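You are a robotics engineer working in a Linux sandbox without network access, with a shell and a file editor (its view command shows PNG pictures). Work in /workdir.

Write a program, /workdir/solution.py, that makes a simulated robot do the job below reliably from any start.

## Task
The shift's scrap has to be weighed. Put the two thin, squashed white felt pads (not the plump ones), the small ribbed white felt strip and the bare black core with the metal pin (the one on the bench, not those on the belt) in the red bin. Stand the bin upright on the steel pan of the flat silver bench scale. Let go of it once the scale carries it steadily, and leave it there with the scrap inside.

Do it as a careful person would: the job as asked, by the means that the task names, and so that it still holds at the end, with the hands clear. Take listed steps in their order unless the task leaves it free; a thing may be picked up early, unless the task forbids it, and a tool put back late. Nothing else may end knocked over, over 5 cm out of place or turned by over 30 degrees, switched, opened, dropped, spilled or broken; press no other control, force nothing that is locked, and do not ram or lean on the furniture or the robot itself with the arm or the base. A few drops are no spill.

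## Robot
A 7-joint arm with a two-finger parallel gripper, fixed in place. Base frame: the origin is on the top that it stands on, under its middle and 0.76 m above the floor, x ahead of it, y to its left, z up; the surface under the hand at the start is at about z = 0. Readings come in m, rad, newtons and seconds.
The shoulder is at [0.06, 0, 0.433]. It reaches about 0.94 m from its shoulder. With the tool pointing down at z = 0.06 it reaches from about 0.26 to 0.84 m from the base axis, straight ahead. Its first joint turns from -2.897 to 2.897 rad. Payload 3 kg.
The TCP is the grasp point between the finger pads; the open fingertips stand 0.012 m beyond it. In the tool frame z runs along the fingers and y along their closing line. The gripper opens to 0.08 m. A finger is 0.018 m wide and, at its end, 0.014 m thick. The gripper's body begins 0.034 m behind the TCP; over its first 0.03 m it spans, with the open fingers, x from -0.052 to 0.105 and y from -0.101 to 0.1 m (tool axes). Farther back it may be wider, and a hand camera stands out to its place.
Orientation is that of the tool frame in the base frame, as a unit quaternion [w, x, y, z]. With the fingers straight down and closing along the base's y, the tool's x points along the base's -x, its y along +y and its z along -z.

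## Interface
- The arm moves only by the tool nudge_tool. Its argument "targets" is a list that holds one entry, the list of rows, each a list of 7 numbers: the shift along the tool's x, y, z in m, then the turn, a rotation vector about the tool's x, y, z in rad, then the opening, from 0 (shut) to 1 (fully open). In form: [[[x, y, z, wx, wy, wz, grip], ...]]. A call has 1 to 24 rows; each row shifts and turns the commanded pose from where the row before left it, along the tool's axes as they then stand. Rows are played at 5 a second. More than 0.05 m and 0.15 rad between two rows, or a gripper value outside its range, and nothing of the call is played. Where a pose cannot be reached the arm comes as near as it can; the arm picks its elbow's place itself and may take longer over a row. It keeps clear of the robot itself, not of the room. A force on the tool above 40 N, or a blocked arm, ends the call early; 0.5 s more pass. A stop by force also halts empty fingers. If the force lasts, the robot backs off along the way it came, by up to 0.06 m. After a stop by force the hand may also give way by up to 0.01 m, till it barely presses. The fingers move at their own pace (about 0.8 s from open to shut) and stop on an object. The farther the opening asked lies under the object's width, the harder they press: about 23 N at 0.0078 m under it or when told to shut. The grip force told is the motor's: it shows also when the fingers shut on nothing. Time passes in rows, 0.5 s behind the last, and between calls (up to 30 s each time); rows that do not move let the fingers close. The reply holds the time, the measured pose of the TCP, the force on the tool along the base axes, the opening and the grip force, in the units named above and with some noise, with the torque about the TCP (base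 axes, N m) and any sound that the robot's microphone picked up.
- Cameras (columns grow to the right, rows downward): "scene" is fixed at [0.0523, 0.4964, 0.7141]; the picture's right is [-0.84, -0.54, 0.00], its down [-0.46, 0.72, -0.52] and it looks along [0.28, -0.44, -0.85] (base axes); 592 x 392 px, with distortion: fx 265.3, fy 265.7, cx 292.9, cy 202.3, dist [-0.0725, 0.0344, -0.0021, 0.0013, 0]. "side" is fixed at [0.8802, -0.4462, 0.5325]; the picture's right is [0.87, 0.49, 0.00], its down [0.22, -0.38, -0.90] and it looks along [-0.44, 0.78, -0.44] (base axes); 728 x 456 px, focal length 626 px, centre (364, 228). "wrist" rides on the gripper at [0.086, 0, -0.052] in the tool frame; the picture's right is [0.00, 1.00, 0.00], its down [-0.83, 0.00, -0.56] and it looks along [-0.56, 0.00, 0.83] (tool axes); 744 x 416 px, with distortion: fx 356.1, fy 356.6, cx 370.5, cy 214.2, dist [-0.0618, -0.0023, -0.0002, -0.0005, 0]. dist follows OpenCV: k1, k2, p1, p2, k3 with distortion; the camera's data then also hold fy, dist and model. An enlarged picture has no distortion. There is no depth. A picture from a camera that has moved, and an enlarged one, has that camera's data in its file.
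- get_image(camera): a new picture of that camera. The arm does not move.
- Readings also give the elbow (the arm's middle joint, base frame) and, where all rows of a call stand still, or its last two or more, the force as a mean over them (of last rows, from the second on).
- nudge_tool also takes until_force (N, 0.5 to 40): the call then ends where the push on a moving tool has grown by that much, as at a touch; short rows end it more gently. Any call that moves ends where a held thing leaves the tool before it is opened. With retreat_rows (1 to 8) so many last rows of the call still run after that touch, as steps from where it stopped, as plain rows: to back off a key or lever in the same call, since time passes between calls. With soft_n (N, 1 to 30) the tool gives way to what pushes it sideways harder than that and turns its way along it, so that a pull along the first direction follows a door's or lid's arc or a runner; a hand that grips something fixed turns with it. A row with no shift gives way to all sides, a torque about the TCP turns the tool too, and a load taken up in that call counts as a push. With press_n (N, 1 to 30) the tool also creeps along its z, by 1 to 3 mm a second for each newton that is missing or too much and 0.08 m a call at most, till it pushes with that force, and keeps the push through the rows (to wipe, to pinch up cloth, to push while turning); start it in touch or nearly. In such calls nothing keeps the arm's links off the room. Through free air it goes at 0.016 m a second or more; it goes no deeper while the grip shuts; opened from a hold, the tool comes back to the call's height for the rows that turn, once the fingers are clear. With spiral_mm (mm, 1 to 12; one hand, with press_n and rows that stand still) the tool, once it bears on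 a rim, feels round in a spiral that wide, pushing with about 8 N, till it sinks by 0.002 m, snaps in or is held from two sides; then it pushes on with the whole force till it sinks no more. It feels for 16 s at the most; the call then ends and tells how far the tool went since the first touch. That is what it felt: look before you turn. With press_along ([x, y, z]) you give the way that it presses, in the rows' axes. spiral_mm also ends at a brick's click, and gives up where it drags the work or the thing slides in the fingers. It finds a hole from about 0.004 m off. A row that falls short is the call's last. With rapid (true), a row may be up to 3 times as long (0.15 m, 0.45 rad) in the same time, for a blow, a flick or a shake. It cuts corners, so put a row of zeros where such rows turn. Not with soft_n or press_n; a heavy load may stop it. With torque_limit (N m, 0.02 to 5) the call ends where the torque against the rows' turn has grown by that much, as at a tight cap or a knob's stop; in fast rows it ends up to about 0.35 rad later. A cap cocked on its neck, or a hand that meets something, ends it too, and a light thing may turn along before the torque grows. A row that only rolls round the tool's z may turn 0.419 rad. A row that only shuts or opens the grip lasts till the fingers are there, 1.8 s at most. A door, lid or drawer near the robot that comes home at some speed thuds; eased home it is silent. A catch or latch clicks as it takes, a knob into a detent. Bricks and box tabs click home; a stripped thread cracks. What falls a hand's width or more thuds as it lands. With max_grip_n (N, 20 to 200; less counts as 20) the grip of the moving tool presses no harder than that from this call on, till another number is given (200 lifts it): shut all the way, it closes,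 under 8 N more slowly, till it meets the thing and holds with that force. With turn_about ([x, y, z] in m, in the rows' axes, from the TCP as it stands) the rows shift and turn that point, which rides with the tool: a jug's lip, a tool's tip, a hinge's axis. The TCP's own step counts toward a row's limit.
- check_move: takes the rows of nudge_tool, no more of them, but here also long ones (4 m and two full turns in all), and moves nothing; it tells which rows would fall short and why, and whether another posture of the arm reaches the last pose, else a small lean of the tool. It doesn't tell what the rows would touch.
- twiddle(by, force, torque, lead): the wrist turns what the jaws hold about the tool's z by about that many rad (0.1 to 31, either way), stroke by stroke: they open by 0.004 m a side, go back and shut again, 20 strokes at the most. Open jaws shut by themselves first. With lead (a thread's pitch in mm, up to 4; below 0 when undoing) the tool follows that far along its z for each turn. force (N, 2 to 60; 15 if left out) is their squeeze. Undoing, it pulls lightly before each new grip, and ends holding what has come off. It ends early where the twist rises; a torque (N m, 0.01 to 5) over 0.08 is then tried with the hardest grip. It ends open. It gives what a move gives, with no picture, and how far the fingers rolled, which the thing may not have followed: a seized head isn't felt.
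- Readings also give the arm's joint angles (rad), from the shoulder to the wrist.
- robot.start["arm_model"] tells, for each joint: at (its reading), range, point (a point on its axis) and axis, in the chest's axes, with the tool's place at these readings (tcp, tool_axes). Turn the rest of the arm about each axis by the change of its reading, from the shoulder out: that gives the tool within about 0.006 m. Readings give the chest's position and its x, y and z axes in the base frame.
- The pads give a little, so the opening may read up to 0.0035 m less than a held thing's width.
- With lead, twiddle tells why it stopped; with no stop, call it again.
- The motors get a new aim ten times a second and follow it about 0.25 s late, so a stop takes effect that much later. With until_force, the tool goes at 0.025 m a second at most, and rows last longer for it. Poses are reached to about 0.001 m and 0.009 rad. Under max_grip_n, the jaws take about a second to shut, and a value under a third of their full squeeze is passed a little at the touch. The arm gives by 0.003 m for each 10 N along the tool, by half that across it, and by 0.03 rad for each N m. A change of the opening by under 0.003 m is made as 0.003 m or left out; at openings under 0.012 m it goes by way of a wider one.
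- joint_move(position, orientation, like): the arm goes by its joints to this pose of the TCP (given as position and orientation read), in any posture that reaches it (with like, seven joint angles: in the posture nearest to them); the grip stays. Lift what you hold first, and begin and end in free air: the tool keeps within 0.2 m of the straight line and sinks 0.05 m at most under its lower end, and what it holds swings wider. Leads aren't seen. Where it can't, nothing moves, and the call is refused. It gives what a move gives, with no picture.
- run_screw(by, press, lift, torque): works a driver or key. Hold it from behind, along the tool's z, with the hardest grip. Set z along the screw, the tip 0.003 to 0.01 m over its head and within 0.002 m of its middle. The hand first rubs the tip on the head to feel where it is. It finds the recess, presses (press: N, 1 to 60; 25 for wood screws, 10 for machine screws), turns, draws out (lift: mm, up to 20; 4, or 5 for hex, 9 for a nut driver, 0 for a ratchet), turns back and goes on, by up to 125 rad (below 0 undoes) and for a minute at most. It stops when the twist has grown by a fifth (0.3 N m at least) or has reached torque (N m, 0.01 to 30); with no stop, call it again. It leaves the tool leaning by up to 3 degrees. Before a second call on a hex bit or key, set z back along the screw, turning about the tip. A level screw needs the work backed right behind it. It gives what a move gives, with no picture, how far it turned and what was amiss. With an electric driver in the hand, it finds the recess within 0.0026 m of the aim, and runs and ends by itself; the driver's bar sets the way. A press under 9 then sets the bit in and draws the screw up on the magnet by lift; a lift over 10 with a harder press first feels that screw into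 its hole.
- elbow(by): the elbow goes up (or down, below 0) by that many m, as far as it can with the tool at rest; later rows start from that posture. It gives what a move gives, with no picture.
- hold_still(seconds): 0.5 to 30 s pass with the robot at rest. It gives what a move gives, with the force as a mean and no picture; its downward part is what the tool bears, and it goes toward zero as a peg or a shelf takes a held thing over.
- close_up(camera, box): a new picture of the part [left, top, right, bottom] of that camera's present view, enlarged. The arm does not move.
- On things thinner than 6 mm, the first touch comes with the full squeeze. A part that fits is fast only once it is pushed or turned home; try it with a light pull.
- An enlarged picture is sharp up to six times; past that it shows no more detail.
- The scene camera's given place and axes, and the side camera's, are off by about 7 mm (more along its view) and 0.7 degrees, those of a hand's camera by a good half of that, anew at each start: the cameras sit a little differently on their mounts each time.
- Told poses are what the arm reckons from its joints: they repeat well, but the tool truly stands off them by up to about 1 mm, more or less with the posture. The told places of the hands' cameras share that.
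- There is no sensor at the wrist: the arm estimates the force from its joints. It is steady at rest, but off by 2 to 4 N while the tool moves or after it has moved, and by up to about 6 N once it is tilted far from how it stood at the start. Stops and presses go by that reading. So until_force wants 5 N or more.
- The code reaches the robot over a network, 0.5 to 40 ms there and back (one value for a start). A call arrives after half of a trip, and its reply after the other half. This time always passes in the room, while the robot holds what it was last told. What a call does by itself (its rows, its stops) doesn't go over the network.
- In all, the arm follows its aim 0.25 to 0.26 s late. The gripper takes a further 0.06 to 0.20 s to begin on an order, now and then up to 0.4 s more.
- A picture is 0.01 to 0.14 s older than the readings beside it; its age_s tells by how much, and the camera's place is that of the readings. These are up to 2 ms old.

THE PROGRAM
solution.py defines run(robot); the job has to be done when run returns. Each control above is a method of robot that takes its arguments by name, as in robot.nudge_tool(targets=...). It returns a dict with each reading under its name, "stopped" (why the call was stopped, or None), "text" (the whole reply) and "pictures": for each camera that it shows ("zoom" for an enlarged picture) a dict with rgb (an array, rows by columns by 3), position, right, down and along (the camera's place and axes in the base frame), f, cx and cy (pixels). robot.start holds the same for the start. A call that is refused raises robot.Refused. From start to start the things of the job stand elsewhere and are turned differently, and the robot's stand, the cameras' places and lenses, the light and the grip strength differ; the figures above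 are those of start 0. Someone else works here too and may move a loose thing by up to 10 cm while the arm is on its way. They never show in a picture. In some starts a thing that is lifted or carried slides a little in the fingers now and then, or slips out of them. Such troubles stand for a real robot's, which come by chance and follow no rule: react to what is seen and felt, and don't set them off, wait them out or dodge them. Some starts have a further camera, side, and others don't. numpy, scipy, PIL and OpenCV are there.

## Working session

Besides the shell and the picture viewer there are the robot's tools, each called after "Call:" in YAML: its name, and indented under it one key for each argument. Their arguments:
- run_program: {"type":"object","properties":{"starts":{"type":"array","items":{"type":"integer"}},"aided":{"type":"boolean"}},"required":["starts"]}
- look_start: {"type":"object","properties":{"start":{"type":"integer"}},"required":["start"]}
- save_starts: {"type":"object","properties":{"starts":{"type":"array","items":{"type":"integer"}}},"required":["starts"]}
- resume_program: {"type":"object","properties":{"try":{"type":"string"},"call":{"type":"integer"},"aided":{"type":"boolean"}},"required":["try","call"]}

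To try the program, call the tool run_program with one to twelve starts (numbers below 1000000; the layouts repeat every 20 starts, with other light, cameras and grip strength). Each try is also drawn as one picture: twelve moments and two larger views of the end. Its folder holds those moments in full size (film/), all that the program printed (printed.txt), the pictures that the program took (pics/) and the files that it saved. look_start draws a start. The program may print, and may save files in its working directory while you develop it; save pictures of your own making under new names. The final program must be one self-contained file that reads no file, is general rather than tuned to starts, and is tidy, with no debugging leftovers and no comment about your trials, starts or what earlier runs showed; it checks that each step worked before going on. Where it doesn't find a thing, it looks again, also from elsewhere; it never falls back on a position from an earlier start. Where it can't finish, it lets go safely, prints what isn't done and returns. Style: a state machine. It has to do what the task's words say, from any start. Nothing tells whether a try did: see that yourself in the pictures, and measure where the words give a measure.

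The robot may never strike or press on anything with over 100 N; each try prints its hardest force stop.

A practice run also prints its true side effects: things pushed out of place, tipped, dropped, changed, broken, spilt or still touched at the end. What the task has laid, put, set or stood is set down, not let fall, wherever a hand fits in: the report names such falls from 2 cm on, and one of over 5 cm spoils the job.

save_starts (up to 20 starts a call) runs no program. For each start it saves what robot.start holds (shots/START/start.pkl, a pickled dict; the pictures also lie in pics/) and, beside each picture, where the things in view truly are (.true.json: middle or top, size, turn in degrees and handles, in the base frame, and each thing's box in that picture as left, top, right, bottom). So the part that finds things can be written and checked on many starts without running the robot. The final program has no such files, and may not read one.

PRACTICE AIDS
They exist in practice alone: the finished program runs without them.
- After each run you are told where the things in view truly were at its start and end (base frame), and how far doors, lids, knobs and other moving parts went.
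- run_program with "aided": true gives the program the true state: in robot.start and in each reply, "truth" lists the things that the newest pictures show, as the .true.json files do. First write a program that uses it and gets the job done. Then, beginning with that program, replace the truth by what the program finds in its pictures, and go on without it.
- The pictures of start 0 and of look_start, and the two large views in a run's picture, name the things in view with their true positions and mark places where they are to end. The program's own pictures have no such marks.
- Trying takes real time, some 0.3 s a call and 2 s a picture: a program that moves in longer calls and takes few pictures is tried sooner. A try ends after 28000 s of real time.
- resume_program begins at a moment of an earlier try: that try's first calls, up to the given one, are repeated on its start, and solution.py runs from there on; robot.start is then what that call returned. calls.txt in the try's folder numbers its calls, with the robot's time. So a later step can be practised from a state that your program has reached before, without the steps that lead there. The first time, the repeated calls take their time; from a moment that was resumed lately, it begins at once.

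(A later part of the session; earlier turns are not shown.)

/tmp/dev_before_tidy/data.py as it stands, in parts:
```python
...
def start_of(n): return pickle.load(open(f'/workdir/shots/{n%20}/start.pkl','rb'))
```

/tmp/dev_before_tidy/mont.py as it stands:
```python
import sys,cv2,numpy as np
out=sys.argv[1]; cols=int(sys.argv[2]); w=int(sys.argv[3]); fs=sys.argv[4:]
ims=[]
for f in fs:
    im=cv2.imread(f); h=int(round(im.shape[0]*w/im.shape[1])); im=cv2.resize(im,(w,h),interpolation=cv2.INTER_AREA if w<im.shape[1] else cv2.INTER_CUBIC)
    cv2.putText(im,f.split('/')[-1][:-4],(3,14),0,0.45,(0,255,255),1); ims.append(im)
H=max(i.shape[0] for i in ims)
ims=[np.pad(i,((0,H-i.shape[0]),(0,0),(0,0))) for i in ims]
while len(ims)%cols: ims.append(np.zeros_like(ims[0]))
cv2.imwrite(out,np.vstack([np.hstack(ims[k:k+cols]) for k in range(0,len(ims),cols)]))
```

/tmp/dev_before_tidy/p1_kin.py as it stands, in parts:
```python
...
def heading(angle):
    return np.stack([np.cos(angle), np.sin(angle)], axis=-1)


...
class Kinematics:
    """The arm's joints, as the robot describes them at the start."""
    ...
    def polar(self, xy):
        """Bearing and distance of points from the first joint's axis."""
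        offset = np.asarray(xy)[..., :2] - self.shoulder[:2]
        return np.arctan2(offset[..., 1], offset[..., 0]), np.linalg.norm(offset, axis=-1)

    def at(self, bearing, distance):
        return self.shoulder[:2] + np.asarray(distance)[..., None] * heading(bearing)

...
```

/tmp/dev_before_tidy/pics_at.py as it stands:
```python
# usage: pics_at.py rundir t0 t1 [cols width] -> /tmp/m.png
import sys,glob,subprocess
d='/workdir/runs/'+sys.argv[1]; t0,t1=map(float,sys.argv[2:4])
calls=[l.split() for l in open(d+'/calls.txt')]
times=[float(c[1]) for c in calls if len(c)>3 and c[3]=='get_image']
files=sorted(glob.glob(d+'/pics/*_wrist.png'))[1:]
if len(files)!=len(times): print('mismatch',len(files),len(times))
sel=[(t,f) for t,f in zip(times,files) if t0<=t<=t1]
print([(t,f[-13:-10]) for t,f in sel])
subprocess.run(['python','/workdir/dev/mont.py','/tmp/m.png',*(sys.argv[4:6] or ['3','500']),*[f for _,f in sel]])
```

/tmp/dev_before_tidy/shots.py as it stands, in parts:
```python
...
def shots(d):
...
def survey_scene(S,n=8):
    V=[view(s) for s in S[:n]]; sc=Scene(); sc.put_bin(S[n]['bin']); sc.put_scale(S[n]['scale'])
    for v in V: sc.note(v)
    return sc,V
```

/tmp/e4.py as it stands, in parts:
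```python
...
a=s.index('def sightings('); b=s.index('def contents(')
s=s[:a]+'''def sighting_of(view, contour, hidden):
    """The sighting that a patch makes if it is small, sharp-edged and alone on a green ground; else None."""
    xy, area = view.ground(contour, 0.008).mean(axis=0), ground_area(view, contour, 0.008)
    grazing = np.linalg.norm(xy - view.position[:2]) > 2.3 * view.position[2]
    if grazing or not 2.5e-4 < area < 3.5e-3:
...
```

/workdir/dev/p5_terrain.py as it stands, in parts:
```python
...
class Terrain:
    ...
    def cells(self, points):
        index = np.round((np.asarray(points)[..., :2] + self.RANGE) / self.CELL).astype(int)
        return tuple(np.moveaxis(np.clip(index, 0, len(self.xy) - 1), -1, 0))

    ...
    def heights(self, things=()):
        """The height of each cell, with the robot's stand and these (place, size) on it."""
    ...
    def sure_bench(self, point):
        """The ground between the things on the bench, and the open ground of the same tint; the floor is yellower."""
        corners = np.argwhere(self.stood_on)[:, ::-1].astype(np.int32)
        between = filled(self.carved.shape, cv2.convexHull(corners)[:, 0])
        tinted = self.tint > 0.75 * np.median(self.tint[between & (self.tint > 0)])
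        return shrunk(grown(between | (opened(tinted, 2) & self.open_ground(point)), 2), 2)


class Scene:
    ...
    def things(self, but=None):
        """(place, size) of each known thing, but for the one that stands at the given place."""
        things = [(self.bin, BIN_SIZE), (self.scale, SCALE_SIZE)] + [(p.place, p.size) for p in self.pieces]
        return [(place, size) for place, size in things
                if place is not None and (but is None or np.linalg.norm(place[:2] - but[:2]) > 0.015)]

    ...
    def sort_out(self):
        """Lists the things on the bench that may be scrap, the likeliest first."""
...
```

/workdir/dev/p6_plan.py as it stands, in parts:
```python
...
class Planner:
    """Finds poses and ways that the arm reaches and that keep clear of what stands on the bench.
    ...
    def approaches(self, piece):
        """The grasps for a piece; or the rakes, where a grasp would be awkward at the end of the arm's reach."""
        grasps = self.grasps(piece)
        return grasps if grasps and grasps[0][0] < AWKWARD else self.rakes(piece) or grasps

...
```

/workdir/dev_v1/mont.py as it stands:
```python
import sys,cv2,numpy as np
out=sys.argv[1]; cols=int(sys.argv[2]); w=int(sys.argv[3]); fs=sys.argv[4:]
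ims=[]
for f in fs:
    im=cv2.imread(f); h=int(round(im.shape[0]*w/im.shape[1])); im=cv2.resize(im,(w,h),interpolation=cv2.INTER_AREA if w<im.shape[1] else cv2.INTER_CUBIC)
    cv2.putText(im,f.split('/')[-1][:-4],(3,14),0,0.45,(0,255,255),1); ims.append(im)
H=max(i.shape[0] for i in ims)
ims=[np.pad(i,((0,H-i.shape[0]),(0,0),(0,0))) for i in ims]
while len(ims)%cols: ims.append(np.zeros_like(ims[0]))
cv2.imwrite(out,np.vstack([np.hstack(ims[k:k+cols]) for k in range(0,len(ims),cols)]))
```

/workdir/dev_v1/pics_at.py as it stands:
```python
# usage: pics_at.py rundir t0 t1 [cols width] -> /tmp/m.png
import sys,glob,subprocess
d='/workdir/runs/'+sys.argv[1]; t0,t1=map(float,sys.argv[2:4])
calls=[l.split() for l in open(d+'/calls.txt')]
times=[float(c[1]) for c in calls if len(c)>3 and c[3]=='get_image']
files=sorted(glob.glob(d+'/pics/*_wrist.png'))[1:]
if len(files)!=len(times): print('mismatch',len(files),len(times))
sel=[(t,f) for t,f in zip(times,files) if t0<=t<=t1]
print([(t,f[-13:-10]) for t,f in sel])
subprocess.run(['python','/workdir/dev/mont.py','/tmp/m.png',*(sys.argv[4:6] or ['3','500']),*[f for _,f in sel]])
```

Call:
run_program:
  starts: [179,178,166,167,160,161,162,163,173,174]

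```text
start 179: the program ran to its end; ended at 267 s after 175 calls; force stops 0; side effects: none; picture: runs/037_start179/film.png
truly, at the start (base frame, m): crushed pad middle [0.337, -0.816, 0.006], turned -100.0 degrees; reject bin middle [0.204, -0.233, 0.043], turned -3.0 degrees; crushed pad middle [0.359, -0.689, 0.006], turned -92.0 degrees; ribbed felt strip middle [0.601, -0.559, 0.005], turned 135.0 degrees; core with a torn wire middle [0.481, -0.552, 0.009], turned 135.0 degrees; bench scale pan top [0.164, -0.614, 0.018], turned 135.0 degrees
truly, at the end (base frame, m): crushed pad middle [0.084, -0.583, 0.027], turned 11.0 degrees; reject bin middle [0.161, -0.615, 0.061], turned 45.0 degrees; crushed pad middle [0.131, -0.629, 0.027], turned 76.0 degrees; ribbed felt strip middle [0.095, -0.628, 0.026], turned -43.0 degrees; core with a torn wire middle [0.191, -0.652, 0.03], turned -82.0 degrees; bench scale pan top [0.164, -0.614, 0.018], turned 135.0 degrees; bench scale middle [0.177, -0.601, 0.009], turned 135.0 degrees; bench scale tare button middle [0.199, -0.501, 0.019], slid to -0.0 (shut 0.0, open 0.002); wick sleeve middle [0.015, -0.472, 0.005], turned 137.0 degrees; wick sleeve middle [-0.02, -0.512, 0.005], turned 138.0 degrees; wick sleeve middle [0.012, -0.469, 0.005], turned 137.0 degrees; wick sleeve middle [-0.014, -0.487, 0.009], turned -147.0 degrees; wick sleeve middle [-0.024, -0.498, 0.009], turned -149.0 degrees; wick sleeve middle [0.006, -0.463, 0.009], turned 115.0 degrees; wick sleeve middle [-0.034, -0.529, 0.005], turned 139.0 degrees; wick sleeve middle [-0.018, -0.49, 0.009], turned -145.0 degrees
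truly, parts that move: bench scale tare button slides from 0 (shut) to 2 (open) mm: -0 at the start, -0 to -0 on the way, -0 at the end; test key slides from 0 (shut) to 5 (open) mm: -0 at the start, -0 to -0 on the way, -0 at the end; tester power switch turns from 0 (shut) to 90 (open) degrees: 90 at the start, 90 to 90 on the way, 90 at the end; emergency stop slides from 0 (shut) to 9 (open) mm: -0 at the start, -0 to -0 on the way, -0 at the end; call lamp switch turns from 0 (shut) to 90 (open) degrees: 0 at the start, 0 to 0 on the way, 0 at the end

start 178: the program ran to its end; ended at 266 s after 178 calls; force stops 0; side effects: none; picture: runs/037_start178/film.png
truly, at the start (base frame, m): crushed pad middle [0.337, -0.816, 0.006], turned -100.0 degrees; reject bin middle [0.202, -0.261, 0.043], turned 134.0 degrees; crushed pad middle [0.359, -0.689, 0.006], turned -92.0 degrees; ribbed felt strip middle [0.601, -0.559, 0.005], turned 135.0 degrees; core with a torn wire middle [0.481, -0.552, 0.009], turned 135.0 degrees; bench scale pan top [0.164, -0.614, 0.018], turned 135.0 degrees; wick sleeve middle [-0.032, -0.378, 0.016], turned -117.0 degrees; wick sleeve middle [0.016, -0.416, 0.017], turned -87.0 degrees; wick sleeve middle [-0.028, -0.382, 0.013], turned 71.0 degrees; wick sleeve middle [-0.036, -0.384, 0.013], turned -115.0 degrees; wick sleeve middle [-0.011, -0.405, 0.013], turned 146.0 degrees; wick sleeve middle [-0.031, -0.436, 0.014], turned -61.0 degrees; wick sleeve middle [-0.016, -0.404, 0.012], turned 147.0 degrees; wick sleeve middle [-0.035, -0.422, 0.012], turned -58.0 degrees; wick sleeve middle [-0.022, -0.377, 0.011], turned 74.0 degrees; wick sleeve middle [-0.032, -0.442, 0.014], turned -67.0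 degrees
truly, at the end (base frame, m): crushed pad middle [0.192, -0.649, 0.027], turned 20.0 degrees; reject bin middle [0.167, -0.612, 0.061], turned 45.0 degrees; crushed pad middle [0.13, -0.581, 0.027], turned -109.0 degrees; ribbed felt strip middle [0.217, -0.613, 0.026], turned 74.0 degrees; core with a torn wire middle [0.147, -0.562, 0.031], turned -68.0 degrees; bench scale pan top [0.164, -0.614, 0.018], turned 135.0 degrees; bench scale middle [0.177, -0.601, 0.009], turned 135.0 degrees; bench scale tare button middle [0.199, -0.501, 0.019], slid to -0.0 (shut 0.0, open 0.002); wick sleeve middle [0.006, -0.463, 0.009], turned 115.0 degrees; wick sleeve middle [-0.014, -0.487, 0.009], turned -147.0 degrees; wick sleeve middle [0.023, -0.445, 0.008], turned -162.0 degrees; wick sleeve middle [0.002, -0.454, 0.014], turned 153.0 degrees; wick sleeve middle [0.027, -0.433, 0.013], turned -172.0 degrees; wick sleeve middle [-0.018, -0.49, 0.009], turned -145.0 degrees; wick sleeve middle [-0.024, -0.498, 0.009], turned -149.0 degrees; wick sleeve middle [0.018, -0.446, 0.009], turned -162.0 degrees
truly, parts that move: bench scale tare button slides from 0 (shut) to 2 (open) mm: -0 at the start, -0 to -0 on the way, -0 at the end; tester power switch turns from 0 (shut) to 90 (open) degrees: 90 at the start, 90 to 90 on the way, 90 at the end; test key slides from 0 (shut) to 5 (open) mm: -0 at the start, -0 to -0 on the way, -0 at the end; call lamp switch turns from 0 (shut) to 90 (open) degrees: 0 at the start, 0 to 0 on the way, 0 at the end; emergency stop slides from 0 (shut) to 9 (open) mm: -0 at the start, -0 to -0 on the way, -0 at the end; bench lamp switch turns from 0 (shut) to 90 (open) degrees: 90 at the start, 90 to 90 on the way, 90 at the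 end

start 166: the program ran to its end; ended at 247 s after 176 calls; force stops 0; side effects: none; picture: runs/037_start166/film.png
truly, at the start (base frame, m): crushed pad middle [0.389, -0.334, 0.006], turned 35.0 degrees; reject bin middle [-0.01, -0.845, 0.043], turned 148.0 degrees; crushed pad middle [0.283, -0.409, 0.006], turned 43.0 degrees; ribbed felt strip middle [0.02, -0.33, 0.005], turned -90.0 degrees; core with a torn wire middle [0.1, -0.42, 0.009], turned -90.0 degrees; bench scale pan top [0.368, -0.6, 0.018], turned -90.0 degrees; tester power switch middle [0.223, -0.147, 0.05], turned to 90.0 degrees (shut 0.0, open 90.0); test key middle [0.169, -0.147, 0.05], slid to -0.0 (shut 0.0, open 0.005); bench scale middle [0.35, -0.6, 0.009], turned -90.0 degrees; bench scale tare button middle [0.264, -0.655, 0.019], slid to -0.0 (shut 0.0, open 0.002)
truly, at the end (base frame, m): crushed pad middle [0.409, -0.635, 0.027], turned 28.0 degrees; reject bin middle [0.37, -0.602, 0.061], turned 180.0 degrees; crushed pad middle [0.372, -0.552, 0.027], turned -22.0 degrees; ribbed felt strip middle [0.335, -0.638, 0.026], turned 158.0 degrees; core with a torn wire middle [0.359, -0.658, 0.03], turned -71.0 degrees; bench scale pan top [0.368, -0.6, 0.018], turned -90.0 degrees; bench scale middle [0.35, -0.6, 0.009], turned -90.0 degrees; bench scale tare button middle [0.264, -0.655, 0.019], slid to -0.0 (shut 0.0, open 0.002); wick sleeve middle [0.372, -0.806, 0.005], turned -88.0 degrees; wick sleeve middle [0.406, -0.803, 0.005], turned -86.0 degrees; wick sleeve middle [0.373, -0.81, 0.005], turned -88.0 degrees; wick sleeve middle [0.373, -0.818, 0.009], turned -110.0 degrees; wick sleeve middle [0.343, -0.819, 0.009], turned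 -29.0 degrees; wick sleeve middle [0.37, -0.827, 0.014], turned -72.0 degrees; wick sleeve middle [0.337, -0.825, 0.013], turned -37.0 degrees; wick sleeve middle [0.348, -0.819, 0.008], turned -27.0 degrees
truly, parts that move: tester power switch turns from 0 (shut) to 90 (open) degrees: 90 at the start, 90 to 90 on the way, 90 at the end; test key slides from 0 (shut) to 5 (open) mm: -0 at the start, -0 to -0 on the way, -0 at the end; bench scale tare button slides from 0 (shut) to 2 (open) mm: -0 at the start, -0 to -0 on the way, -0 at the end; call lamp switch turns from 0 (shut) to 90 (open) degrees: 0 at the start, 0 to 0 on the way, 0 at the end; emergency stop slides from 0 (shut) to 9 (open) mm: -0 at the start, -0 to -0 on the way, -0 at the end; bench lamp switch turns from 0 (shut) to 90 (open) degrees: 90 at the start, 90 to 90 on the way, 90 at the end; counter zero key slides from 0 (shut) to 5 (open) mm: -0 at the start, -0 to -0 on the way, -0 at the end

start 167: the program ran to its end; ended at 209 s after 145 calls; force stops 0; side effects: none; picture: runs/037_start167/film.png
truly, at the start (base frame, m): crushed pad middle [0.389, -0.234, 0.006], turned 35.0 degrees; reject bin middle [0.101, -0.754, 0.043], turned -57.0 degrees; crushed pad middle [0.283, -0.309, 0.006], turned 43.0 degrees; ribbed felt strip middle [0.02, -0.23, 0.005], turned -90.0 degrees; core with a torn wire middle [0.1, -0.32, 0.009], turned -90.0 degrees; bench scale pan top [0.368, -0.5, 0.018], turned -90.0 degrees; tester power switch middle [0.223, -0.047, 0.05], turned to 90.0 degrees (shut 0.0, open 90.0); fitted pad middle [0.663, -0.312, 0.007], turned 177.0 degrees; test key middle [0.169, -0.047, 0.05], slid to -0.0 (shut 0.0, open 0.005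); finished core middle [0.662, -0.328, 0.006], turned 177.0 degrees; call lamp switch middle [0.298, 0.1, 0.065], turned to 0.0 degrees (shut 0.0, open 90.0); bench scale middle [0.35, -0.5, 0.009], turned -90.0 degrees
truly, at the end (base frame, m): crushed pad middle [0.33, -0.461, 0.027], turned -1.0 degrees; reject bin middle [0.371, -0.503, 0.061], turned 0.0 degrees; crushed pad middle [0.371, -0.554, 0.027], turned 159.0 degrees; ribbed felt strip middle [0.413, -0.552, 0.026], turned -1.0 degrees; core with a torn wire middle [0.363, -0.441, 0.03], turned -121.0 degrees; bench scale pan top [0.368, -0.5, 0.018], turned -90.0 degrees; bench scale middle [0.35, -0.5, 0.009], turned -90.0 degrees; bench scale tare button middle [0.264, -0.555, 0.019], slid to -0.0 (shut 0.0, open 0.002); wick sleeve middle [0.373, -0.718, 0.009], turned -110.0 degrees; wick sleeve middle [0.404, -0.715, 0.009], turned -12.0 degrees; wick sleeve middle [0.419, -0.715, 0.009], turned -14.0 degrees; wick sleeve middle [0.409, -0.716, 0.009], turned -10.0 degrees; wick sleeve middle [0.37, -0.727, 0.014], turned -72.0 degrees; wick sleeve middle [0.348, -0.719, 0.008], turned -27.0 degrees; wick sleeve middle [0.337, -0.725, 0.013], turned -37.0 degrees; wick sleeve middle [0.374, -0.716, 0.005], turned -93.0 degrees
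truly, parts that move: tester power switch turns from 0 (shut) to 90 (open) degrees: 90 at the start, 90 to 90 on the way, 90 at the end; test key slides from 0 (shut) to 5 (open) mm: -0 at the start, -0 to -0 on the way, -0 at the end; call lamp switch turns from 0 (shut) to 90 (open) degrees: 0 at the start, 0 to 0 on the way, 0 at the end; bench scale tare button slides from 0 (shut) to 2 (open) mm: -0 at the start, -0 to -0 on the way, -0 at the end; emergency stop slides from 0 (shut) to 9 (open) mm: -0 at the start, -0 to -0 on the way, -0 at the end; bench lamp switch turns from 0 (shut) to 90 (open) degrees: 90 at the start, 90 to 90 on the way, 90 at the end

start 160: the program ran to its end; ended at 204 s after 150 calls; force stops 0; side effects: none; picture: runs/037_start160/film.png
truly, at the start (base frame, m): crushed pad middle [0.816, 0.338, 0.006], turned -10.0 degrees; reject bin middle [0.322, 0.265, 0.043], turned -153.0 degrees; crushed pad middle [0.689, 0.359, 0.006], turned -2.0 degrees; ribbed felt strip middle [0.558, 0.601, 0.005], turned -135.0 degrees; core with a torn wire middle [0.552, 0.481, 0.009], turned -135.0 degrees; bench scale pan top [0.614, 0.164, 0.018], turned -135.0 degrees; bench scale tare button middle [0.501, 0.199, 0.019], slid to -0.0 (shut 0.0, open 0.002); bench scale middle [0.601, 0.177, 0.009], turned -135.0 degrees; wick sleeve middle [0.416, 0.017, 0.017], turned 3.0 degrees; wick sleeve middle [0.445, 0.023, 0.008], turned -72.0 degrees; wick sleeve middle [0.427, 0.012, 0.013], turned -37.0 degrees; wick sleeve middle [0.446, 0.018, 0.009], turned -72.0 degrees; wick sleeve middle [0.43, 0.008, 0.012], turned -42.0 degrees; wick sleeve middle [0.419, 0.006, 0.012], turned -71.0 degrees; wick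 sleeve middle [0.45, 0.014, 0.007], turned -70.0 degrees; wick sleeve middle [0.434, 0.006, 0.01], turned -48.0 degrees
truly, at the end (base frame, m): crushed pad middle [0.57, 0.137, 0.027], turned -70.0 degrees; reject bin middle [0.609, 0.164, 0.061], turned 135.0 degrees; crushed pad middle [0.644, 0.2, 0.027], turned -66.0 degrees; ribbed felt strip middle [0.598, 0.216, 0.026], turned 163.0 degrees; core with a torn wire middle [0.591, 0.118, 0.032], turned -138.0 degrees; bench scale pan top [0.614, 0.164, 0.018], turned -135.0 degrees; bench scale middle [0.601, 0.177, 0.009], turned -135.0 degrees; bench scale tare button middle [0.501, 0.199, 0.019], slid to -0.0 (shut 0.0, open 0.002); wick sleeve middle [0.463, 0.006, 0.009], turned -155.0 degrees; wick sleeve middle [0.487, -0.014, 0.009], turned -57.0 degrees; wick sleeve middle [0.445, 0.023, 0.008], turned -72.0 degrees; wick sleeve middle [0.433, 0.027, 0.013], turned -82.0 degrees; wick sleeve middle [0.454, 0.002, 0.014], turned -117.0 degrees; wick sleeve middle [0.49, -0.018, 0.009], turned -55.0 degrees; wick sleeve middle [0.446, 0.018, 0.009], turned -72.0 degrees; wick sleeve middle [0.498, -0.024, 0.009], turned -59.0 degrees
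truly, parts that move: bench scale tare button slides from 0 (shut) to 2 (open) mm: -0 at the start, -0 to -0 on the way, -0 at the end; tester power switch turns from 0 (shut) to 90 (open) degrees: 90 at the start, 90 to 90 on the way, 90 at the end; test key slides from 0 (shut) to 5 (open) mm: -0 at the start, -0 to -0 on the way, -0 at the end; call lamp switch turns from 0 (shut) to 90 (open) degrees: 0 at the start, 0 to 0 on the way, 0 at the end; emergency stop slides from 0 (shut) to 9 (open) mm: -0 at the start, -0 to -0 on the way, -0 at the end; bench lamp switch turns from 0 (shut) to 90 (open) degrees: 90 at the start, 90 to 90 on the way, 90 at the end

start 161: the program ran to its end; ended at 237 s after 170 calls; force stops 0; side effects: none; picture: runs/037_start161/film.png
truly, at the start (base frame, m): crushed pad middle [0.766, -0.289, 0.006], turned -55.0 degrees; reject bin middle [0.368, 0.101, 0.043], turned 151.0 degrees; crushed pad middle [0.691, -0.184, 0.006], turned -47.0 degrees; ribbed felt strip middle [0.77, 0.08, 0.005], turned 180.0 degrees; core with a torn wire middle [0.68, -0.001, 0.009], turned 180.0 degrees; bench scale pan top [0.5, -0.268, 0.018], turned 180.0 degrees; bench scale tare button middle [0.445, -0.164, 0.019], slid to -0.0 (shut 0.0, open 0.002); bench scale middle [0.5, -0.25, 0.009], turned 180.0 degrees
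truly, at the end (base frame, m): crushed pad middle [0.46, -0.221, 0.027], turned -96.0 degrees; reject bin middle [0.499, -0.265, 0.061], turned 90.0 degrees; crushed pad middle [0.531, -0.225, 0.027], turned -61.0 degrees; ribbed felt strip middle [0.449, -0.267, 0.026], turned -22.0 degrees; core with a torn wire middle [0.553, -0.248, 0.03], turned 171.0 degrees; bench scale pan top [0.5, -0.268, 0.018], turned 180.0 degrees; bench scale middle [0.5, -0.25, 0.009], turned 180.0 degrees; bench scale tare button middle [0.445, -0.164, 0.019], slid to -0.0 (shut 0.0, open 0.002); wick sleeve middle [0.282, -0.274, 0.009], turned 160.0 degrees; wick sleeve middle [0.285, -0.304, 0.009], turned -102.0 degrees; wick sleeve middle [0.285, -0.319, 0.009], turned -104.0 degrees; wick sleeve middle [0.281, -0.248, 0.008], turned -117.0 degrees; wick sleeve middle [0.284, -0.309, 0.009], turned -100.0 degrees; wick sleeve middle [0.273, -0.27, 0.014], turned -163.0 degrees; wick sleeve middle [0.275, -0.237, 0.013], turned -127.0 degrees; wick sleeve middle [0.278, -0.253, 0.009], turned -117.0 degrees
truly, parts that move: bench scale tare button slides from 0 (shut) to 2 (open) mm: -0 at the start, -0 to -0 on the way, -0 at the end; test key slides from 0 (shut) to 5 (open) mm: -0 at the start, -0 to -0 on the way, -0 at the end; tester power switch turns from 0 (shut) to 90 (open) degrees: 90 at the start, 90 to 90 on the way, 90 at the end; emergency stop slides from 0 (shut) to 9 (open) mm: -0 at the start, -0 to -0 on the way, -0 at the end; call lamp switch turns from 0 (shut) to 90 (open) degrees: 0 at the start, 0 to 0 on the way, 0 at the end; bench lamp switch turns from 0 (shut) to 90 (open) degrees: 90 at the start, 90 to 90 on the way, 90 at the end

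start 162: the program ran to its end; ended at 256 s after 194 calls; force stops 0; side effects: none; picture: runs/037_start162/film.png
truly, at the start (base frame, m): crushed pad middle [0.675, 0.337, 0.006], turned -10.0 degrees; reject bin middle [0.162, 0.418, 0.043], turned 144.0 degrees; crushed pad middle [0.547, 0.359, 0.006], turned -2.0 degrees; ribbed felt strip middle [0.417, 0.601, 0.005], turned -135.0 degrees; core with a torn wire middle [0.41, 0.481, 0.009], turned -135.0 degrees; bench scale pan top [0.472, 0.164, 0.018], turned -135.0 degrees
truly, at the end (base frame, m): crushed pad middle [0.521, 0.158, 0.027], turned 108.0 degrees; reject bin middle [0.47, 0.166, 0.061], turned 135.0 degrees; crushed pad middle [0.465, 0.214, 0.027], turned -17.0 degrees; ribbed felt strip middle [0.432, 0.13, 0.026], turned -67.0 degrees; core with a torn wire middle [0.498, 0.498, 0.009], turned -157.0 degrees; bench scale pan top [0.472, 0.164, 0.018], turned -135.0 degrees; bench scale middle [0.46, 0.177, 0.009], turned -135.0 degrees; bench scale tare button middle [0.36, 0.199, 0.019], slid to -0.0 (shut 0.0, open 0.002); finished core middle [0.802, 0.078, 0.006], turned 132.0 degrees; fitted pad middle [0.814, 0.088, 0.007], turned 132.0 degrees; tester power switch middle [0.69, 0.587, 0.05], turned to 90.0 degrees (shut 0.0, open 90.0)
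truly, parts that move: bench scale tare button slides from 0 (shut) to 2 (open) mm: -0 at the start, -0 to -0 on the way, -0 at the end; test key slides from 0 (shut) to 5 (open) mm: -0 at the start, -0 to -0 on the way, -0 at the end; tester power switch turns from 0 (shut) to 90 (open) degrees: 90 at the start, 90 to 90 on the way, 90 at the end; emergency stop slides from 0 (shut) to 9 (open) mm: -0 at the start, -0 to -0 on the way, -0 at the end; call lamp switch turns from 0 (shut) to 90 (open) degrees: 0 at the start, 0 to 0 on the way, 0 at the end; bench lamp switch turns from 0 (shut) to 90 (open) degrees: 90 at the start, 90 to 90 on the way, 90 at the end
Not done: 1 core piece(s) not known to be in the bin.

start 163: the program ran to its end; ended at 217 s after 158 calls; force stops 0; side effects: none; picture: runs/037_start163/film.png
truly, at the start (base frame, m): crushed pad middle [0.746, 0.338, 0.006], turned -10.0 degrees; reject bin middle [0.314, 0.358, 0.043], turned -91.0 degrees; crushed pad middle [0.618, 0.359, 0.006], turned -2.0 degrees; ribbed felt strip middle [0.488, 0.601, 0.005], turned -135.0 degrees; core with a torn wire middle [0.481, 0.481, 0.009], turned -135.0 degrees; bench scale pan top [0.543, 0.164, 0.018], turned -135.0 degrees; wick sleeve middle [0.384, 0.002, 0.014], turned -117.0 degrees; wick sleeve middle [0.388, -0.016, 0.014], turned -74.0 degrees; wick sleeve middle [0.39, -0.02, 0.014], turned -74.0 degrees; wick sleeve middle [0.4, -0.014, 0.011], turned -108.0 degrees; wick sleeve middle [0.416, -0.014, 0.009], turned -57.0 degrees; wick sleeve middle [0.419, -0.018, 0.009], turned -55.0 degrees; wick sleeve middle [0.403, -0.01, 0.009], turned -107.0 degrees; wick sleeve middle [0.427, -0.024, 0.009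], turned -59.0 degrees; wick sleeve middle [0.424, -0.045, 0.013], turned -70.0 degrees; wick sleeve middle [0.392, -0.025, 0.012], turned -77.0 degrees
truly, at the end (base frame, m): crushed pad middle [0.584, 0.198, 0.027], turned 114.0 degrees; reject bin middle [0.546, 0.162, 0.061], turned -45.0 degrees; crushed pad middle [0.553, 0.112, 0.027], turned -19.0 degrees; ribbed felt strip middle [0.51, 0.128, 0.026], turned -72.0 degrees; core with a torn wire middle [0.601, 0.18, 0.032], turned -164.0 degrees; bench scale pan top [0.543, 0.164, 0.018], turned -135.0 degrees; bench scale middle [0.53, 0.177, 0.009], turned -135.0 degrees; bench scale tare button middle [0.431, 0.199, 0.019], slid to -0.0 (shut 0.0, open 0.002); wick sleeve middle [0.416, -0.014, 0.009], turned -57.0 degrees; wick sleeve middle [0.393, 0.006, 0.009], turned -155.0 degrees; wick sleeve middle [0.427, -0.024, 0.009], turned -59.0 degrees; wick sleeve middle [0.419, -0.018, 0.009], turned -55.0 degrees; wick sleeve middle [0.384, 0.002, 0.014], turned -117.0 degrees; wick sleeve middle [0.421, -0.022, 0.009], turned -59.0 degrees; wick sleeve middle [0.374, 0.023, 0.008], turned -72.0 degrees; wick sleeve middle [0.403, -0.01, 0.009], turned -107.0 degrees
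truly, parts that move: bench scale tare button slides from 0 (shut) to 2 (open) mm: -0 at the start, -0 to -0 on the way, -0 at the end; test key slides from 0 (shut) to 5 (open) mm: -0 at the start, -0 to -0 on the way, -0 at the end; tester power switch turns from 0 (shut) to 90 (open) degrees: 90 at the start, 90 to 90 on the way, 90 at the end; emergency stop slides from 0 (shut) to 9 (open) mm: -0 at the start, -0 to -0 on the way, -0 at the end; call lamp switch turns from 0 (shut) to 90 (open) degrees: 0 at the start, 0 to 0 on the way, 0 at the end; bench lamp switch turns from 0 (shut) to 90 (open) degrees: 90 at the start, 90 to 90 on the way, 90 at the end

start 173: the program ran to its end; ended at 208 s after 152 calls; force stops 0; side effects: none; picture: runs/037_start173/film.png
truly, at the start (base frame, m): crushed pad middle [0.746, 0.338, 0.006], turned -10.0 degrees; reject bin middle [0.267, 0.322, 0.043], turned -97.0 degrees; crushed pad middle [0.618, 0.359, 0.006], turned -2.0 degrees; ribbed felt strip middle [0.488, 0.601, 0.005], turned -135.0 degrees; core with a torn wire middle [0.481, 0.481, 0.009], turned -135.0 degrees; bench scale pan top [0.543, 0.164, 0.018], turned -135.0 degrees; bench scale tare button middle [0.431, 0.199, 0.019], slid to -0.0 (shut 0.0, open 0.002); bench scale middle [0.53, 0.177, 0.009], turned -135.0 degrees; wick sleeve middle [0.362, 0.027, 0.013], turned -82.0 degrees; wick sleeve middle [0.345, 0.017, 0.017], turned 3.0 degrees; wick sleeve middle [0.374, 0.023, 0.008], turned -72.0 degrees; wick sleeve middle [0.376, 0.018, 0.009], turned -72.0 degrees; wick sleeve middle [0.345, 0.013, 0.013], turned -52.0 degrees; wick sleeve middle [0.356, 0.012, 0.013], turned -37.0 degrees; wick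 sleeve middle [0.357, 0.017, 0.005], turned -81.0 degrees; wick sleeve middle [0.359, 0.008, 0.012], turned -42.0 degrees
truly, at the end (base frame, m): crushed pad middle [0.536, 0.216, 0.027], turned 163.0 degrees; reject bin middle [0.54, 0.166, 0.061], turned 135.0 degrees; crushed pad middle [0.513, 0.126, 0.027], turned -21.0 degrees; ribbed felt strip middle [0.577, 0.202, 0.026], turned 111.0 degrees; core with a torn wire middle [0.471, 0.144, 0.03], turned -120.0 degrees; bench scale pan top [0.543, 0.164, 0.018], turned -135.0 degrees; bench scale middle [0.53, 0.177, 0.009], turned -135.0 degrees; bench scale tare button middle [0.431, 0.199, 0.019], slid to -0.0 (shut 0.0, open 0.002); wick sleeve middle [0.393, 0.006, 0.009], turned -155.0 degrees; wick sleeve middle [0.416, -0.014, 0.009], turned -57.0 degrees; wick sleeve middle [0.374, 0.023, 0.008], turned -72.0 degrees; wick sleeve middle [0.384, 0.002, 0.014], turned -117.0 degrees; wick sleeve middle [0.362, 0.027, 0.013], turned -82.0 degrees; wick sleeve middle [0.419, -0.018, 0.009], turned -55.0 degrees; wick sleeve middle [0.427, -0.024, 0.009], turned -59.0 degrees; wick sleeve middle [0.376, 0.018, 0.009], turned -72.0 degrees
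truly, parts that move: bench scale tare button slides from 0 (shut) to 2 (open) mm: -0 at the start, -0 to -0 on the way, -0 at the end; test key slides from 0 (shut) to 5 (open) mm: -0 at the start, -0 to -0 on the way, -0 at the end; tester power switch turns from 0 (shut) to 90 (open) degrees: 90 at the start, 90 to 90 on the way, 90 at the end; emergency stop slides from 0 (shut) to 9 (open) mm: -0 at the start, -0 to -0 on the way, -0 at the end; call lamp switch turns from 0 (shut) to 90 (open) degrees: 0 at the start, 0 to 0 on the way, 0 at the end; bench lamp switch turns from 0 (shut) to 90 (open) degrees: 90 at the start, 90 to 90 on the way, 90 at the end

start 174: the program ran to its end; ended at 194 s after 145 calls; force stops 0; side effects: none; picture: runs/037_start174/film.png
truly, at the start (base frame, m): crushed pad middle [0.71, 0.302, 0.006], turned -10.0 degrees; reject bin middle [0.263, 0.39, 0.043], turned 139.0 degrees; crushed pad middle [0.583, 0.324, 0.006], turned -2.0 degrees; ribbed felt strip middle [0.452, 0.566, 0.005], turned -135.0 degrees; core with a torn wire middle [0.446, 0.445, 0.009], turned -135.0 degrees; bench scale pan top [0.508, 0.129, 0.018], turned -135.0 degrees
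truly, at the end (base frame, m): crushed pad middle [0.552, 0.126, 0.027], turned 107.0 degrees; reject bin middle [0.504, 0.131, 0.061], turned 135.0 degrees; crushed pad middle [0.499, 0.184, 0.027], turned -17.0 degrees; ribbed felt strip middle [0.465, 0.097, 0.026], turned -68.0 degrees; core with a torn wire middle [0.483, 0.085, 0.031], turned -132.0 degrees; bench scale pan top [0.508, 0.129, 0.018], turned -135.0 degrees; bench scale middle [0.495, 0.142, 0.009], turned -135.0 degrees; bench scale tare button middle [0.395, 0.163, 0.019], slid to -0.0 (shut 0.0, open 0.002); wick sleeve middle [0.357, -0.029, 0.009], turned -155.0 degrees; wick sleeve middle [0.338, -0.012, 0.008], turned -72.0 degrees; wick sleeve middle [0.381, -0.049, 0.009], turned -57.0 degrees; wick sleeve middle [0.327, -0.008, 0.013], turned -82.0 degrees; wick sleeve middle [0.348, -0.033, 0.014], turned -117.0 degrees; wick sleeve middle [0.34, -0.017, 0.009], turned -72.0 degrees; wick sleeve middle [0.384, -0.053, 0.009], turned -55.0 degrees; wick sleeve middle [0.392, -0.059, 0.009], turned -59.0 degrees
truly, parts that move: bench scale tare button slides from 0 (shut) to 2 (open) mm: -0 at the start, -0 to -0 on the way, -0 at the end; test key slides from 0 (shut) to 5 (open) mm: -0 at the start, -0 to -0 on the way, -0 at the end; tester power switch turns from 0 (shut) to 90 (open) degrees: 90 at the start, 90 to 90 on the way, 90 at the end; emergency stop slides from 0 (shut) to 9 (open) mm: -0 at the start, -0 to -0 on the way, -0 at the end; call lamp switch turns from 0 (shut) to 90 (open) degrees: 0 at the start, 0 to 0 on the way, 0 at the end; bench lamp switch turns from 0 (shut) to 90 (open) degrees: 90 at the start, 90 to 90 on the way, 90 at the end
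```

```bash
cd /workdir; grep -v -E "confirm|line_up|pinch|steady" runs/037_start162/log.txt | sed -E 's/ q \[[^]]*\]//; s/ +/ /g; s/([^0-9])0\.([0-9])/\1.\2/g; s/ open.*//' | cut -c1-120 | awk '$1>115' | head -70; grep cand runs/037_start162/log.txt | head -2
```

```text
 119.9 CHOOSE at [.209 .419 .155 1.995 .175 .349]
 119.9 cand (c[.41 .48]) {'felt': 0, 'core': 1}
 119.9 INSPECT at [.209 .419 .155 1.995 .175 .349]
 124.2 sight core [.421 .462 6.972] size [26. 42. 19.] mis .91 n3
 124.2 APPROACH at [ .36 .433 .122 .698 -.262 0. ]
 128.4 sight core [.422 .468 .72 ] size [26. 42. 19.] mis .47 n1
 130.7 PICK at [.422 .468 .095 2.29 0. 0. ]
 148.9 SEARCH at [.422 .468 .095 2.29 0. 0. ]
 151.5 cand (c[.5 .48]) {'felt': 0, 'core': 1}
 151.5 CHOOSE at [.405 .482 .277 2.443 .524 0. ]
 151.5 cand (c[.5 .48]) {'felt': 0, 'core': 1}
 151.5 INSPECT at [.405 .482 .277 2.443 .524 0. ]
 155.7 sight core [.501 .488 .405] size [26. 42. 19.] mis .53 n1
 155.7 APPROACH at [ .516 .41 .122 1.745 -.262 0. ]
 155.7 travel failed 0 ()
 155.7 CHOOSE at [ .516 .41 .122 1.745 -.262 0. ]
 155.7 cand (c[.5 .49]) {'felt': 0, 'core': 1}
 155.7 INSPECT at [ .516 .41 .122 1.745 -.262 0. ]
 158.2 sight core [.501 .487 .398] size [26. 42. 19.] mis .52 n3
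 158.2 APPROACH at [ .513 .419 .122 1.745 -.262 0. ]
 158.2 travel failed 0 ()
 158.2 CHOOSE at [ .513 .419 .122 1.745 -.262 0. ]
 158.2 cand (c[.5 .49]) {'felt': 0, 'core': 1}
 158.2 INSPECT at [ .513 .419 .122 1.745 -.262 0. ]
 160.1 sight core [.501 .487 .394] size [26. 42. 19.] mis .53 n3
 160.1 APPROACH at [ .513 .418 .122 1.745 -.262 0. ]
 160.1 travel failed 0 ()
 160.1 CHOOSE at [ .513 .418 .122 1.745 -.262 0. ]
 160.1 cand (c[.5 .49]) {'felt': 0, 'core': 1}
 160.1 SURVEY at [ .513 .418 .122 1.745 -.262 0. ]
 165.1 swing True
 172.1 find_bin [.161 .417 2.52 0. ]
 172.1 find_scale [.459 .176 3.929 0. ]
 172.1 CHOOSE at [-.004 .354 .44 1.75 .175 0. ]
 172.1 cand (c[.5 .49]) {'felt': 0, 'core': 1}
 172.1 SURVEY at [-.004 .354 .44 1.75 .175 0. ]
 176.1 swing True
 183.2 find_bin [.161 .417 2.518 0. ]
 183.2 find_scale [.459 .176 3.927 0. ]
 183.2 CHOOSE at [.54 .141 .44 .285 .262 0. ]
 183.2 cand (c[.5 .49]) {'felt': 0, 'core': 1}
 183.2 SURVEY at [.54 .141 .44 .285 .262 0. ]
 190.5 swing True
 202.7 find_bin [.161 .417 2.522 0. ]
 202.7 find_scale None
 202.7 CHOOSE at [-.004 .354 .44 1.75 .175 0. ]
 202.7 cand (c[.5 .49]) {'felt': 0, 'core': 1}
 202.7 FIND_SCALE at [-.004 .354 .44 1.75 .175 0. ]
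 209.2 find_scale [.46 .176 3.928 0. ]
 209.2 GRIP_BIN at [.477 .183 .329 .349 .524 0. ]
 220.0 CARRY_BIN at [.221 .377 .059 .955 0. 0. ]
 223.8 CHECK_SCALE at [.542 .193 .119 .787 0. 0. ]
 225.9 SET_BIN_DOWN at [.523 .113 .119 .787 0. 0. ]
 229.2 stop stopped in row 14: the force on the tool changed by as much as was ask [0. 0. .012]
 231.3 lowered True .0001 (-.3000 -1.7000 5.8000)
 244.1 VERIFY at [ .523 .113 .156 .786 -.001 -.002]
 246.8 find_bin [.469 .164 2.359 .018]
 246.8 final COUNT [-.001 -.004] -1.5619
 246.8 COUNT at [.481 .182 .361 1.047 .524 0. ]
 248.0 find_bin [.469 .165 2.357 .018]
 248.0 contents {'felt': 3, 'core': 0}
 252.6 find_bin [.47 .164 2.356 .018]
 252.6 contents {'felt': 2, 'core': 0}
 255.8 find_bin [.471 .165 2.361 .018]
 255.8 contents {'felt': 3, 'core': 0}
 255.8 CHOOSE at [.575 .253 .329 3.84 0. 0. ]
 255.8 cand (c[.5 .49] f[-.08 -.37]) {'felt': 0, 'core': 1}
  15.0   cand (f[0.42 0.6 ] f[0.55 0.36] c[0.42 0.47] f[0.68 0.34]) {'felt': 3, 'core': 1}
  52.6   cand (f[0.55 0.36] c[0.42 0.47] f[0.68 0.34]) {'felt': 2, 'core': 1}
```

```bash
cd /workdir && python dev/pics_at.py 037_start162 124 161 3 500; cat dev/shots.py; cat dev/plan_test.py | head -50
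```

```text
[(124.2, '106'), (128.4, '109'), (151.5, '131'), (155.7, '135'), (158.2, '138'), (160.1, '141')]
import sys; sys.path.insert(0,'/workdir/dev')
from data import *
for p in ('p0_head','p1_kin','p2b_hand','p3_view','p4_things','p5_terrain','p6_plan'): exec(open(f'/workdir/dev/{p}.py').read())
np.set_printoptions(suppress=True,linewidth=200,precision=3)
def shots(d):
    d='/workdir/runs/'+d if '/' not in d else d
    out=[]; f=open(d+'/shots.pkl','rb')
    while True:
        try: out.append(pickle.load(f))
        except EOFError: break
    files=sorted(glob.glob(d+'/pics/*_wrist.png'))[-len(out):]
    mount=next((s['mount'] for s in out if s['mount'] is not None),np.zeros(6))
    for s,fn in zip(out,files): s['file']=fn; s['mount']=mount; s['k']=fn.split('/')[-1][:-10]
    return out
def view(s):
    solids=finger_solids(s['opening'])+([] if s['load'] is None else [s['load']])
    return View(load_pic(s['file']),s['mount'],[in_base(x,s['pose']) for x in solids])
def survey_scene(S,n=8):
    V=[view(s) for s in S[:n]]; sc=Scene(); sc.put_bin(S[n]['bin']); sc.put_scale(S[n]['scale'])
    for v in V: sc.note(v)
    return sc,V
import sys,time; sys.path.insert(0,'dev'); sys.path.insert(0,'.')
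from data import truth,start_of
from solution import *
np.set_printoptions(suppress=True,linewidth=200,precision=3)
def true_scene(n):
    T=truth(n); sc=Scene(); sc.terrain.carved[:]=0; sc.terrain.seen[:]=True; sc.terrain.tint[:]=0.3
    sc.put_bin(np.r_[T['bin'],0]); sc.put_scale(np.r_[T['scale'],0])
    for k in ('crushed pad','ribbed felt strip','core with a torn wire'):
        for t in T[k]:
            y=np.radians(t['yaw']); xy=np.array(t['centre'][:2])
            if k[:3]=='cor': p=Scrap('core',np.r_[xy+0.0185*heading(y+np.pi/2),y+np.pi,0],CORE_SIZE,0)
            else: p=Scrap('felt',np.r_[xy,y,0],PAD_SIZE if k[:3]=='cru' else STRIP_SIZE,0)
            sc.pieces.append(p); sc.terrain.clear(p.place,p.size,0.02)
    return sc
def show(kin,p): return f"r{kin.polar(p)[1]:.2f} z{p[2]:.3f} tw{np.degrees(kin.twist(p)):.0f} p{np.degrees(p[4]):.0f} r{np.degrees(p[5]):.0f}"
if __name__=='__main__':
  for n in eval(sys.argv[1]):
    st=start_of(n); kin=Kinematics(st); sc=true_scene(n); now=np.r_[kin.at(0.,0.4),0.4,0,0,0]
    out=[]; t=time.time()
    for p in sc.pieces:
        g=Planner(kin,sc,now,but=p.place).grasps(p)
        if not g: out.append(p.kind+' NONE')
        elif g[0][0]>0.5:
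            q=g[0][1][1]; off=turn_matrix(-q[3])@(q[:2]-p.place[:2])
            out.append(f"{p.kind} {g[0][0]:.1f} "+show(kin,q)+f" off{(off*1000).round()} skew{np.degrees(wrap(q[3]-p.place[2],np.pi/2)):.0f}")
    print(n,' '.join(out),round(time.time()-t,1))
```

View /tmp/m.png

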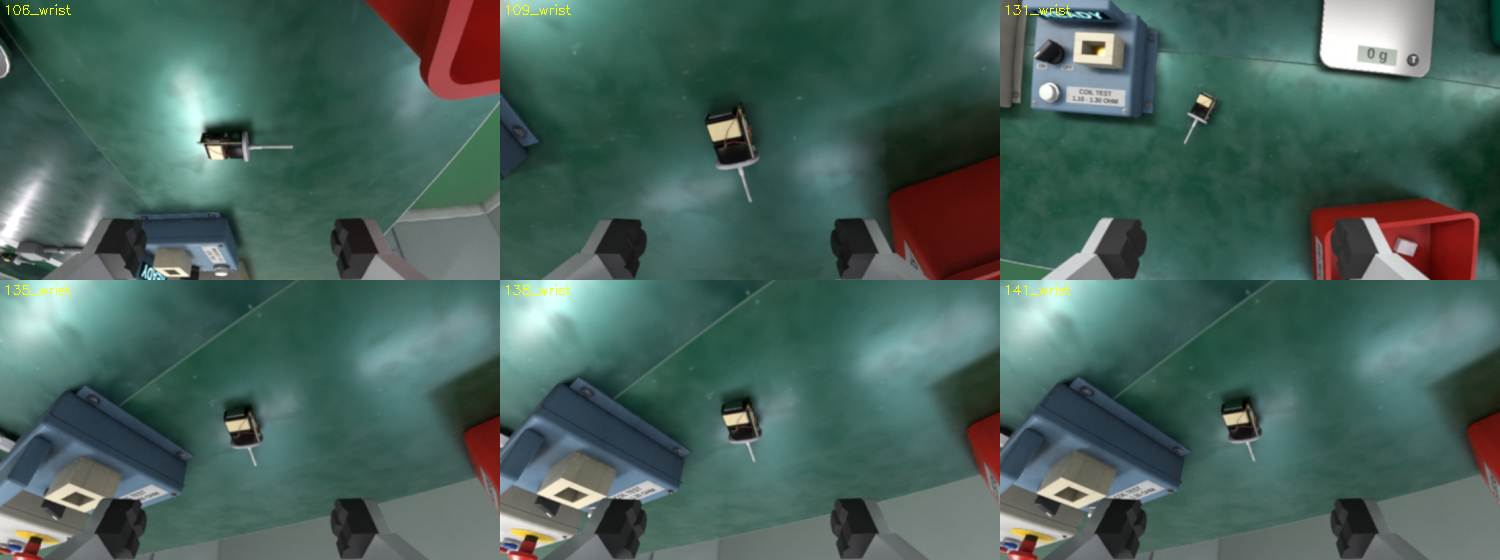

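```bash
cd /workdir && cat dev/data.py | head -30; cat > dev/moved_test.py <<'EOF'
import sys; sys.path.insert(0,'/workdir/dev')
from shots import *
import json
def scene_of(run):
    S=shots(run); sc,V=survey_scene(S); sc.sort_out()
    n=int(run.split('start')[1])%20
    return sc,Kinematics(start_of(n)),S
def draw(sc,marks,name):
    h=sc.terrain.heights(sc.things()); img=cv2.applyColorMap((np.clip(h/0.2,0,1)*255).astype(np.uint8),cv2.COLORMAP_BONE)
    img[(h==0)&sc.terrain.sure_bench(sc.scale)]=(30,70,30)
    img=cv2.resize(img,None,fx=6,fy=6,interpolation=cv2.INTER_NEAREST)
    for xy,c in marks:
        i,j=(np.asarray(xy)[:2]+1.1)/0.008*6+3; cv2.circle(img,(int(j),int(i)),4,c,-1)
    m=np.array([p.place[:2] for p in sc.pieces]).mean(0); i,j=((m+1.1)/0.008*6).astype(int)
    img=np.pad(img,((300,300),(300,300),(0,0)))[i:i+600,j:j+600]; cv2.imwrite(name,img)
if __name__=='__main__':
  rng=np.random.default_rng(0)
  for k,run in enumerate(sys.argv[1:]):
    sc,kin,S=scene_of(run); now=np.r_[kin.at(kin.polar(sc.bin)[0],0.4),0.4,0,0,0]; marks=[]; tally={}
    pieces=list(sc.pieces[:4])
    for p in pieces:
        sc.pieces=[q for q in pieces if q is not p]
        h=sc.terrain.heights(sc.things()); room=cv2.distanceTransform((h==0).astype(np.uint8),cv2.DIST_L2,5)*0.008
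        for t in range(25):
            q=replace(p,place=p.place+np.r_[rng.uniform(.05,.1)*heading(rng.uniform(0,6.28)),rng.uniform(-.7,.7),0])
            if room[sc.terrain.cells(q.place)]<0.032: continue
            P=Planner(kin,sc,now,but=q.place); a=P.approaches(q)
            r='none' if not a else 'grasp' if len(a[0][1])==2 else 'sweep'
            if not a and kin.polar(q.place)[1]>0.8: r='far'
            tally[p.kind,r]=tally.get((p.kind,r),0)+1
            marks.append((q.place,{'none':(0,0,255),'grasp':(0,255,0),'sweep':(0,255,255),'far':(255,0,255)}[r]))
    sc.pieces=pieces; draw(sc,marks,f'/tmp/mv{k}.png'); print(run,tally)
EOF
time python dev/moved_test.py 037_start162 037_start161 037_start167 037_start179 037_start160 037_start166 && python dev/mont.py /tmp/m.png 3 480 /tmp/mv[0-5].png
```

```text
import glob,json,pickle,cv2,numpy as np,re
def load_pic(png):
    c=json.load(open(png[:-4]+'.json'))
    for k in ('position','right','down','along','dist'):
        if k in c: c[k]=np.array(c[k],float)
    c['rgb']=cv2.imread(png)[:,:,::-1].copy(); c['file']=png
    return c
def truth(start):
    T={}
    for f in glob.glob(f'/workdir/shots/{start%20}/pics/*.true.json'):
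        for t in json.load(open(f))['things']:
            T[(t['name'],tuple(np.round(t.get('centre',t.get('top')),2)))]=t
    out={}
    for (n,_),t in T.items(): out.setdefault(n,[]).append(t)
    pan=out['bench scale pan'][0]; y=np.radians(pan['yaw'])
    out['scale']=np.r_[np.array(pan['top'][:2])-0.018*np.array([-np.sin(y),np.cos(y)]),y]
    b=out['reject bin'][0]; out['bin']=np.r_[b['centre'][:2],np.radians(b['yaw'])]
    return out
def runs(pattern):
    for d in sorted(glob.glob(f'/workdir/runs/{pattern}')):
        yield int(re.search(r'start(\d+)',d).group(1)),d
def wrist(d): return [load_pic(p) for p in sorted(glob.glob(d+'/pics/*_wrist.png'))]
def start_of(n): return pickle.load(open(f'/workdir/shots/{n%20}/start.pkl','rb'))
037_start162 {('felt', 'grasp'): 71, ('core', 'grasp'): 24}
037_start161 {('felt', 'grasp'): 69, ('core', 'grasp'): 24, ('core', 'none'): 1, ('felt', 'sweep'): 2}
037_start167 {('felt', 'grasp'): 69, ('felt', 'none'): 1, ('core', 'grasp'): 20, ('core', 'none'): 3}
037_start179 {('felt', 'sweep'): 11, ('felt', 'grasp'): 50, ('felt', 'far'): 7, ('core', 'grasp'): 22}
037_start160 {('felt', 'grasp'): 49, ('felt', 'sweep'): 12, ('felt', 'far'): 13, ('core', 'grasp'): 24, ('core', 'none'): 1}
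037_start166 {('felt', 'grasp'): 73, ('core', 'grasp'): 25}
real	1m53.054s
user	1m54.367s
sys	0m0.792s
```

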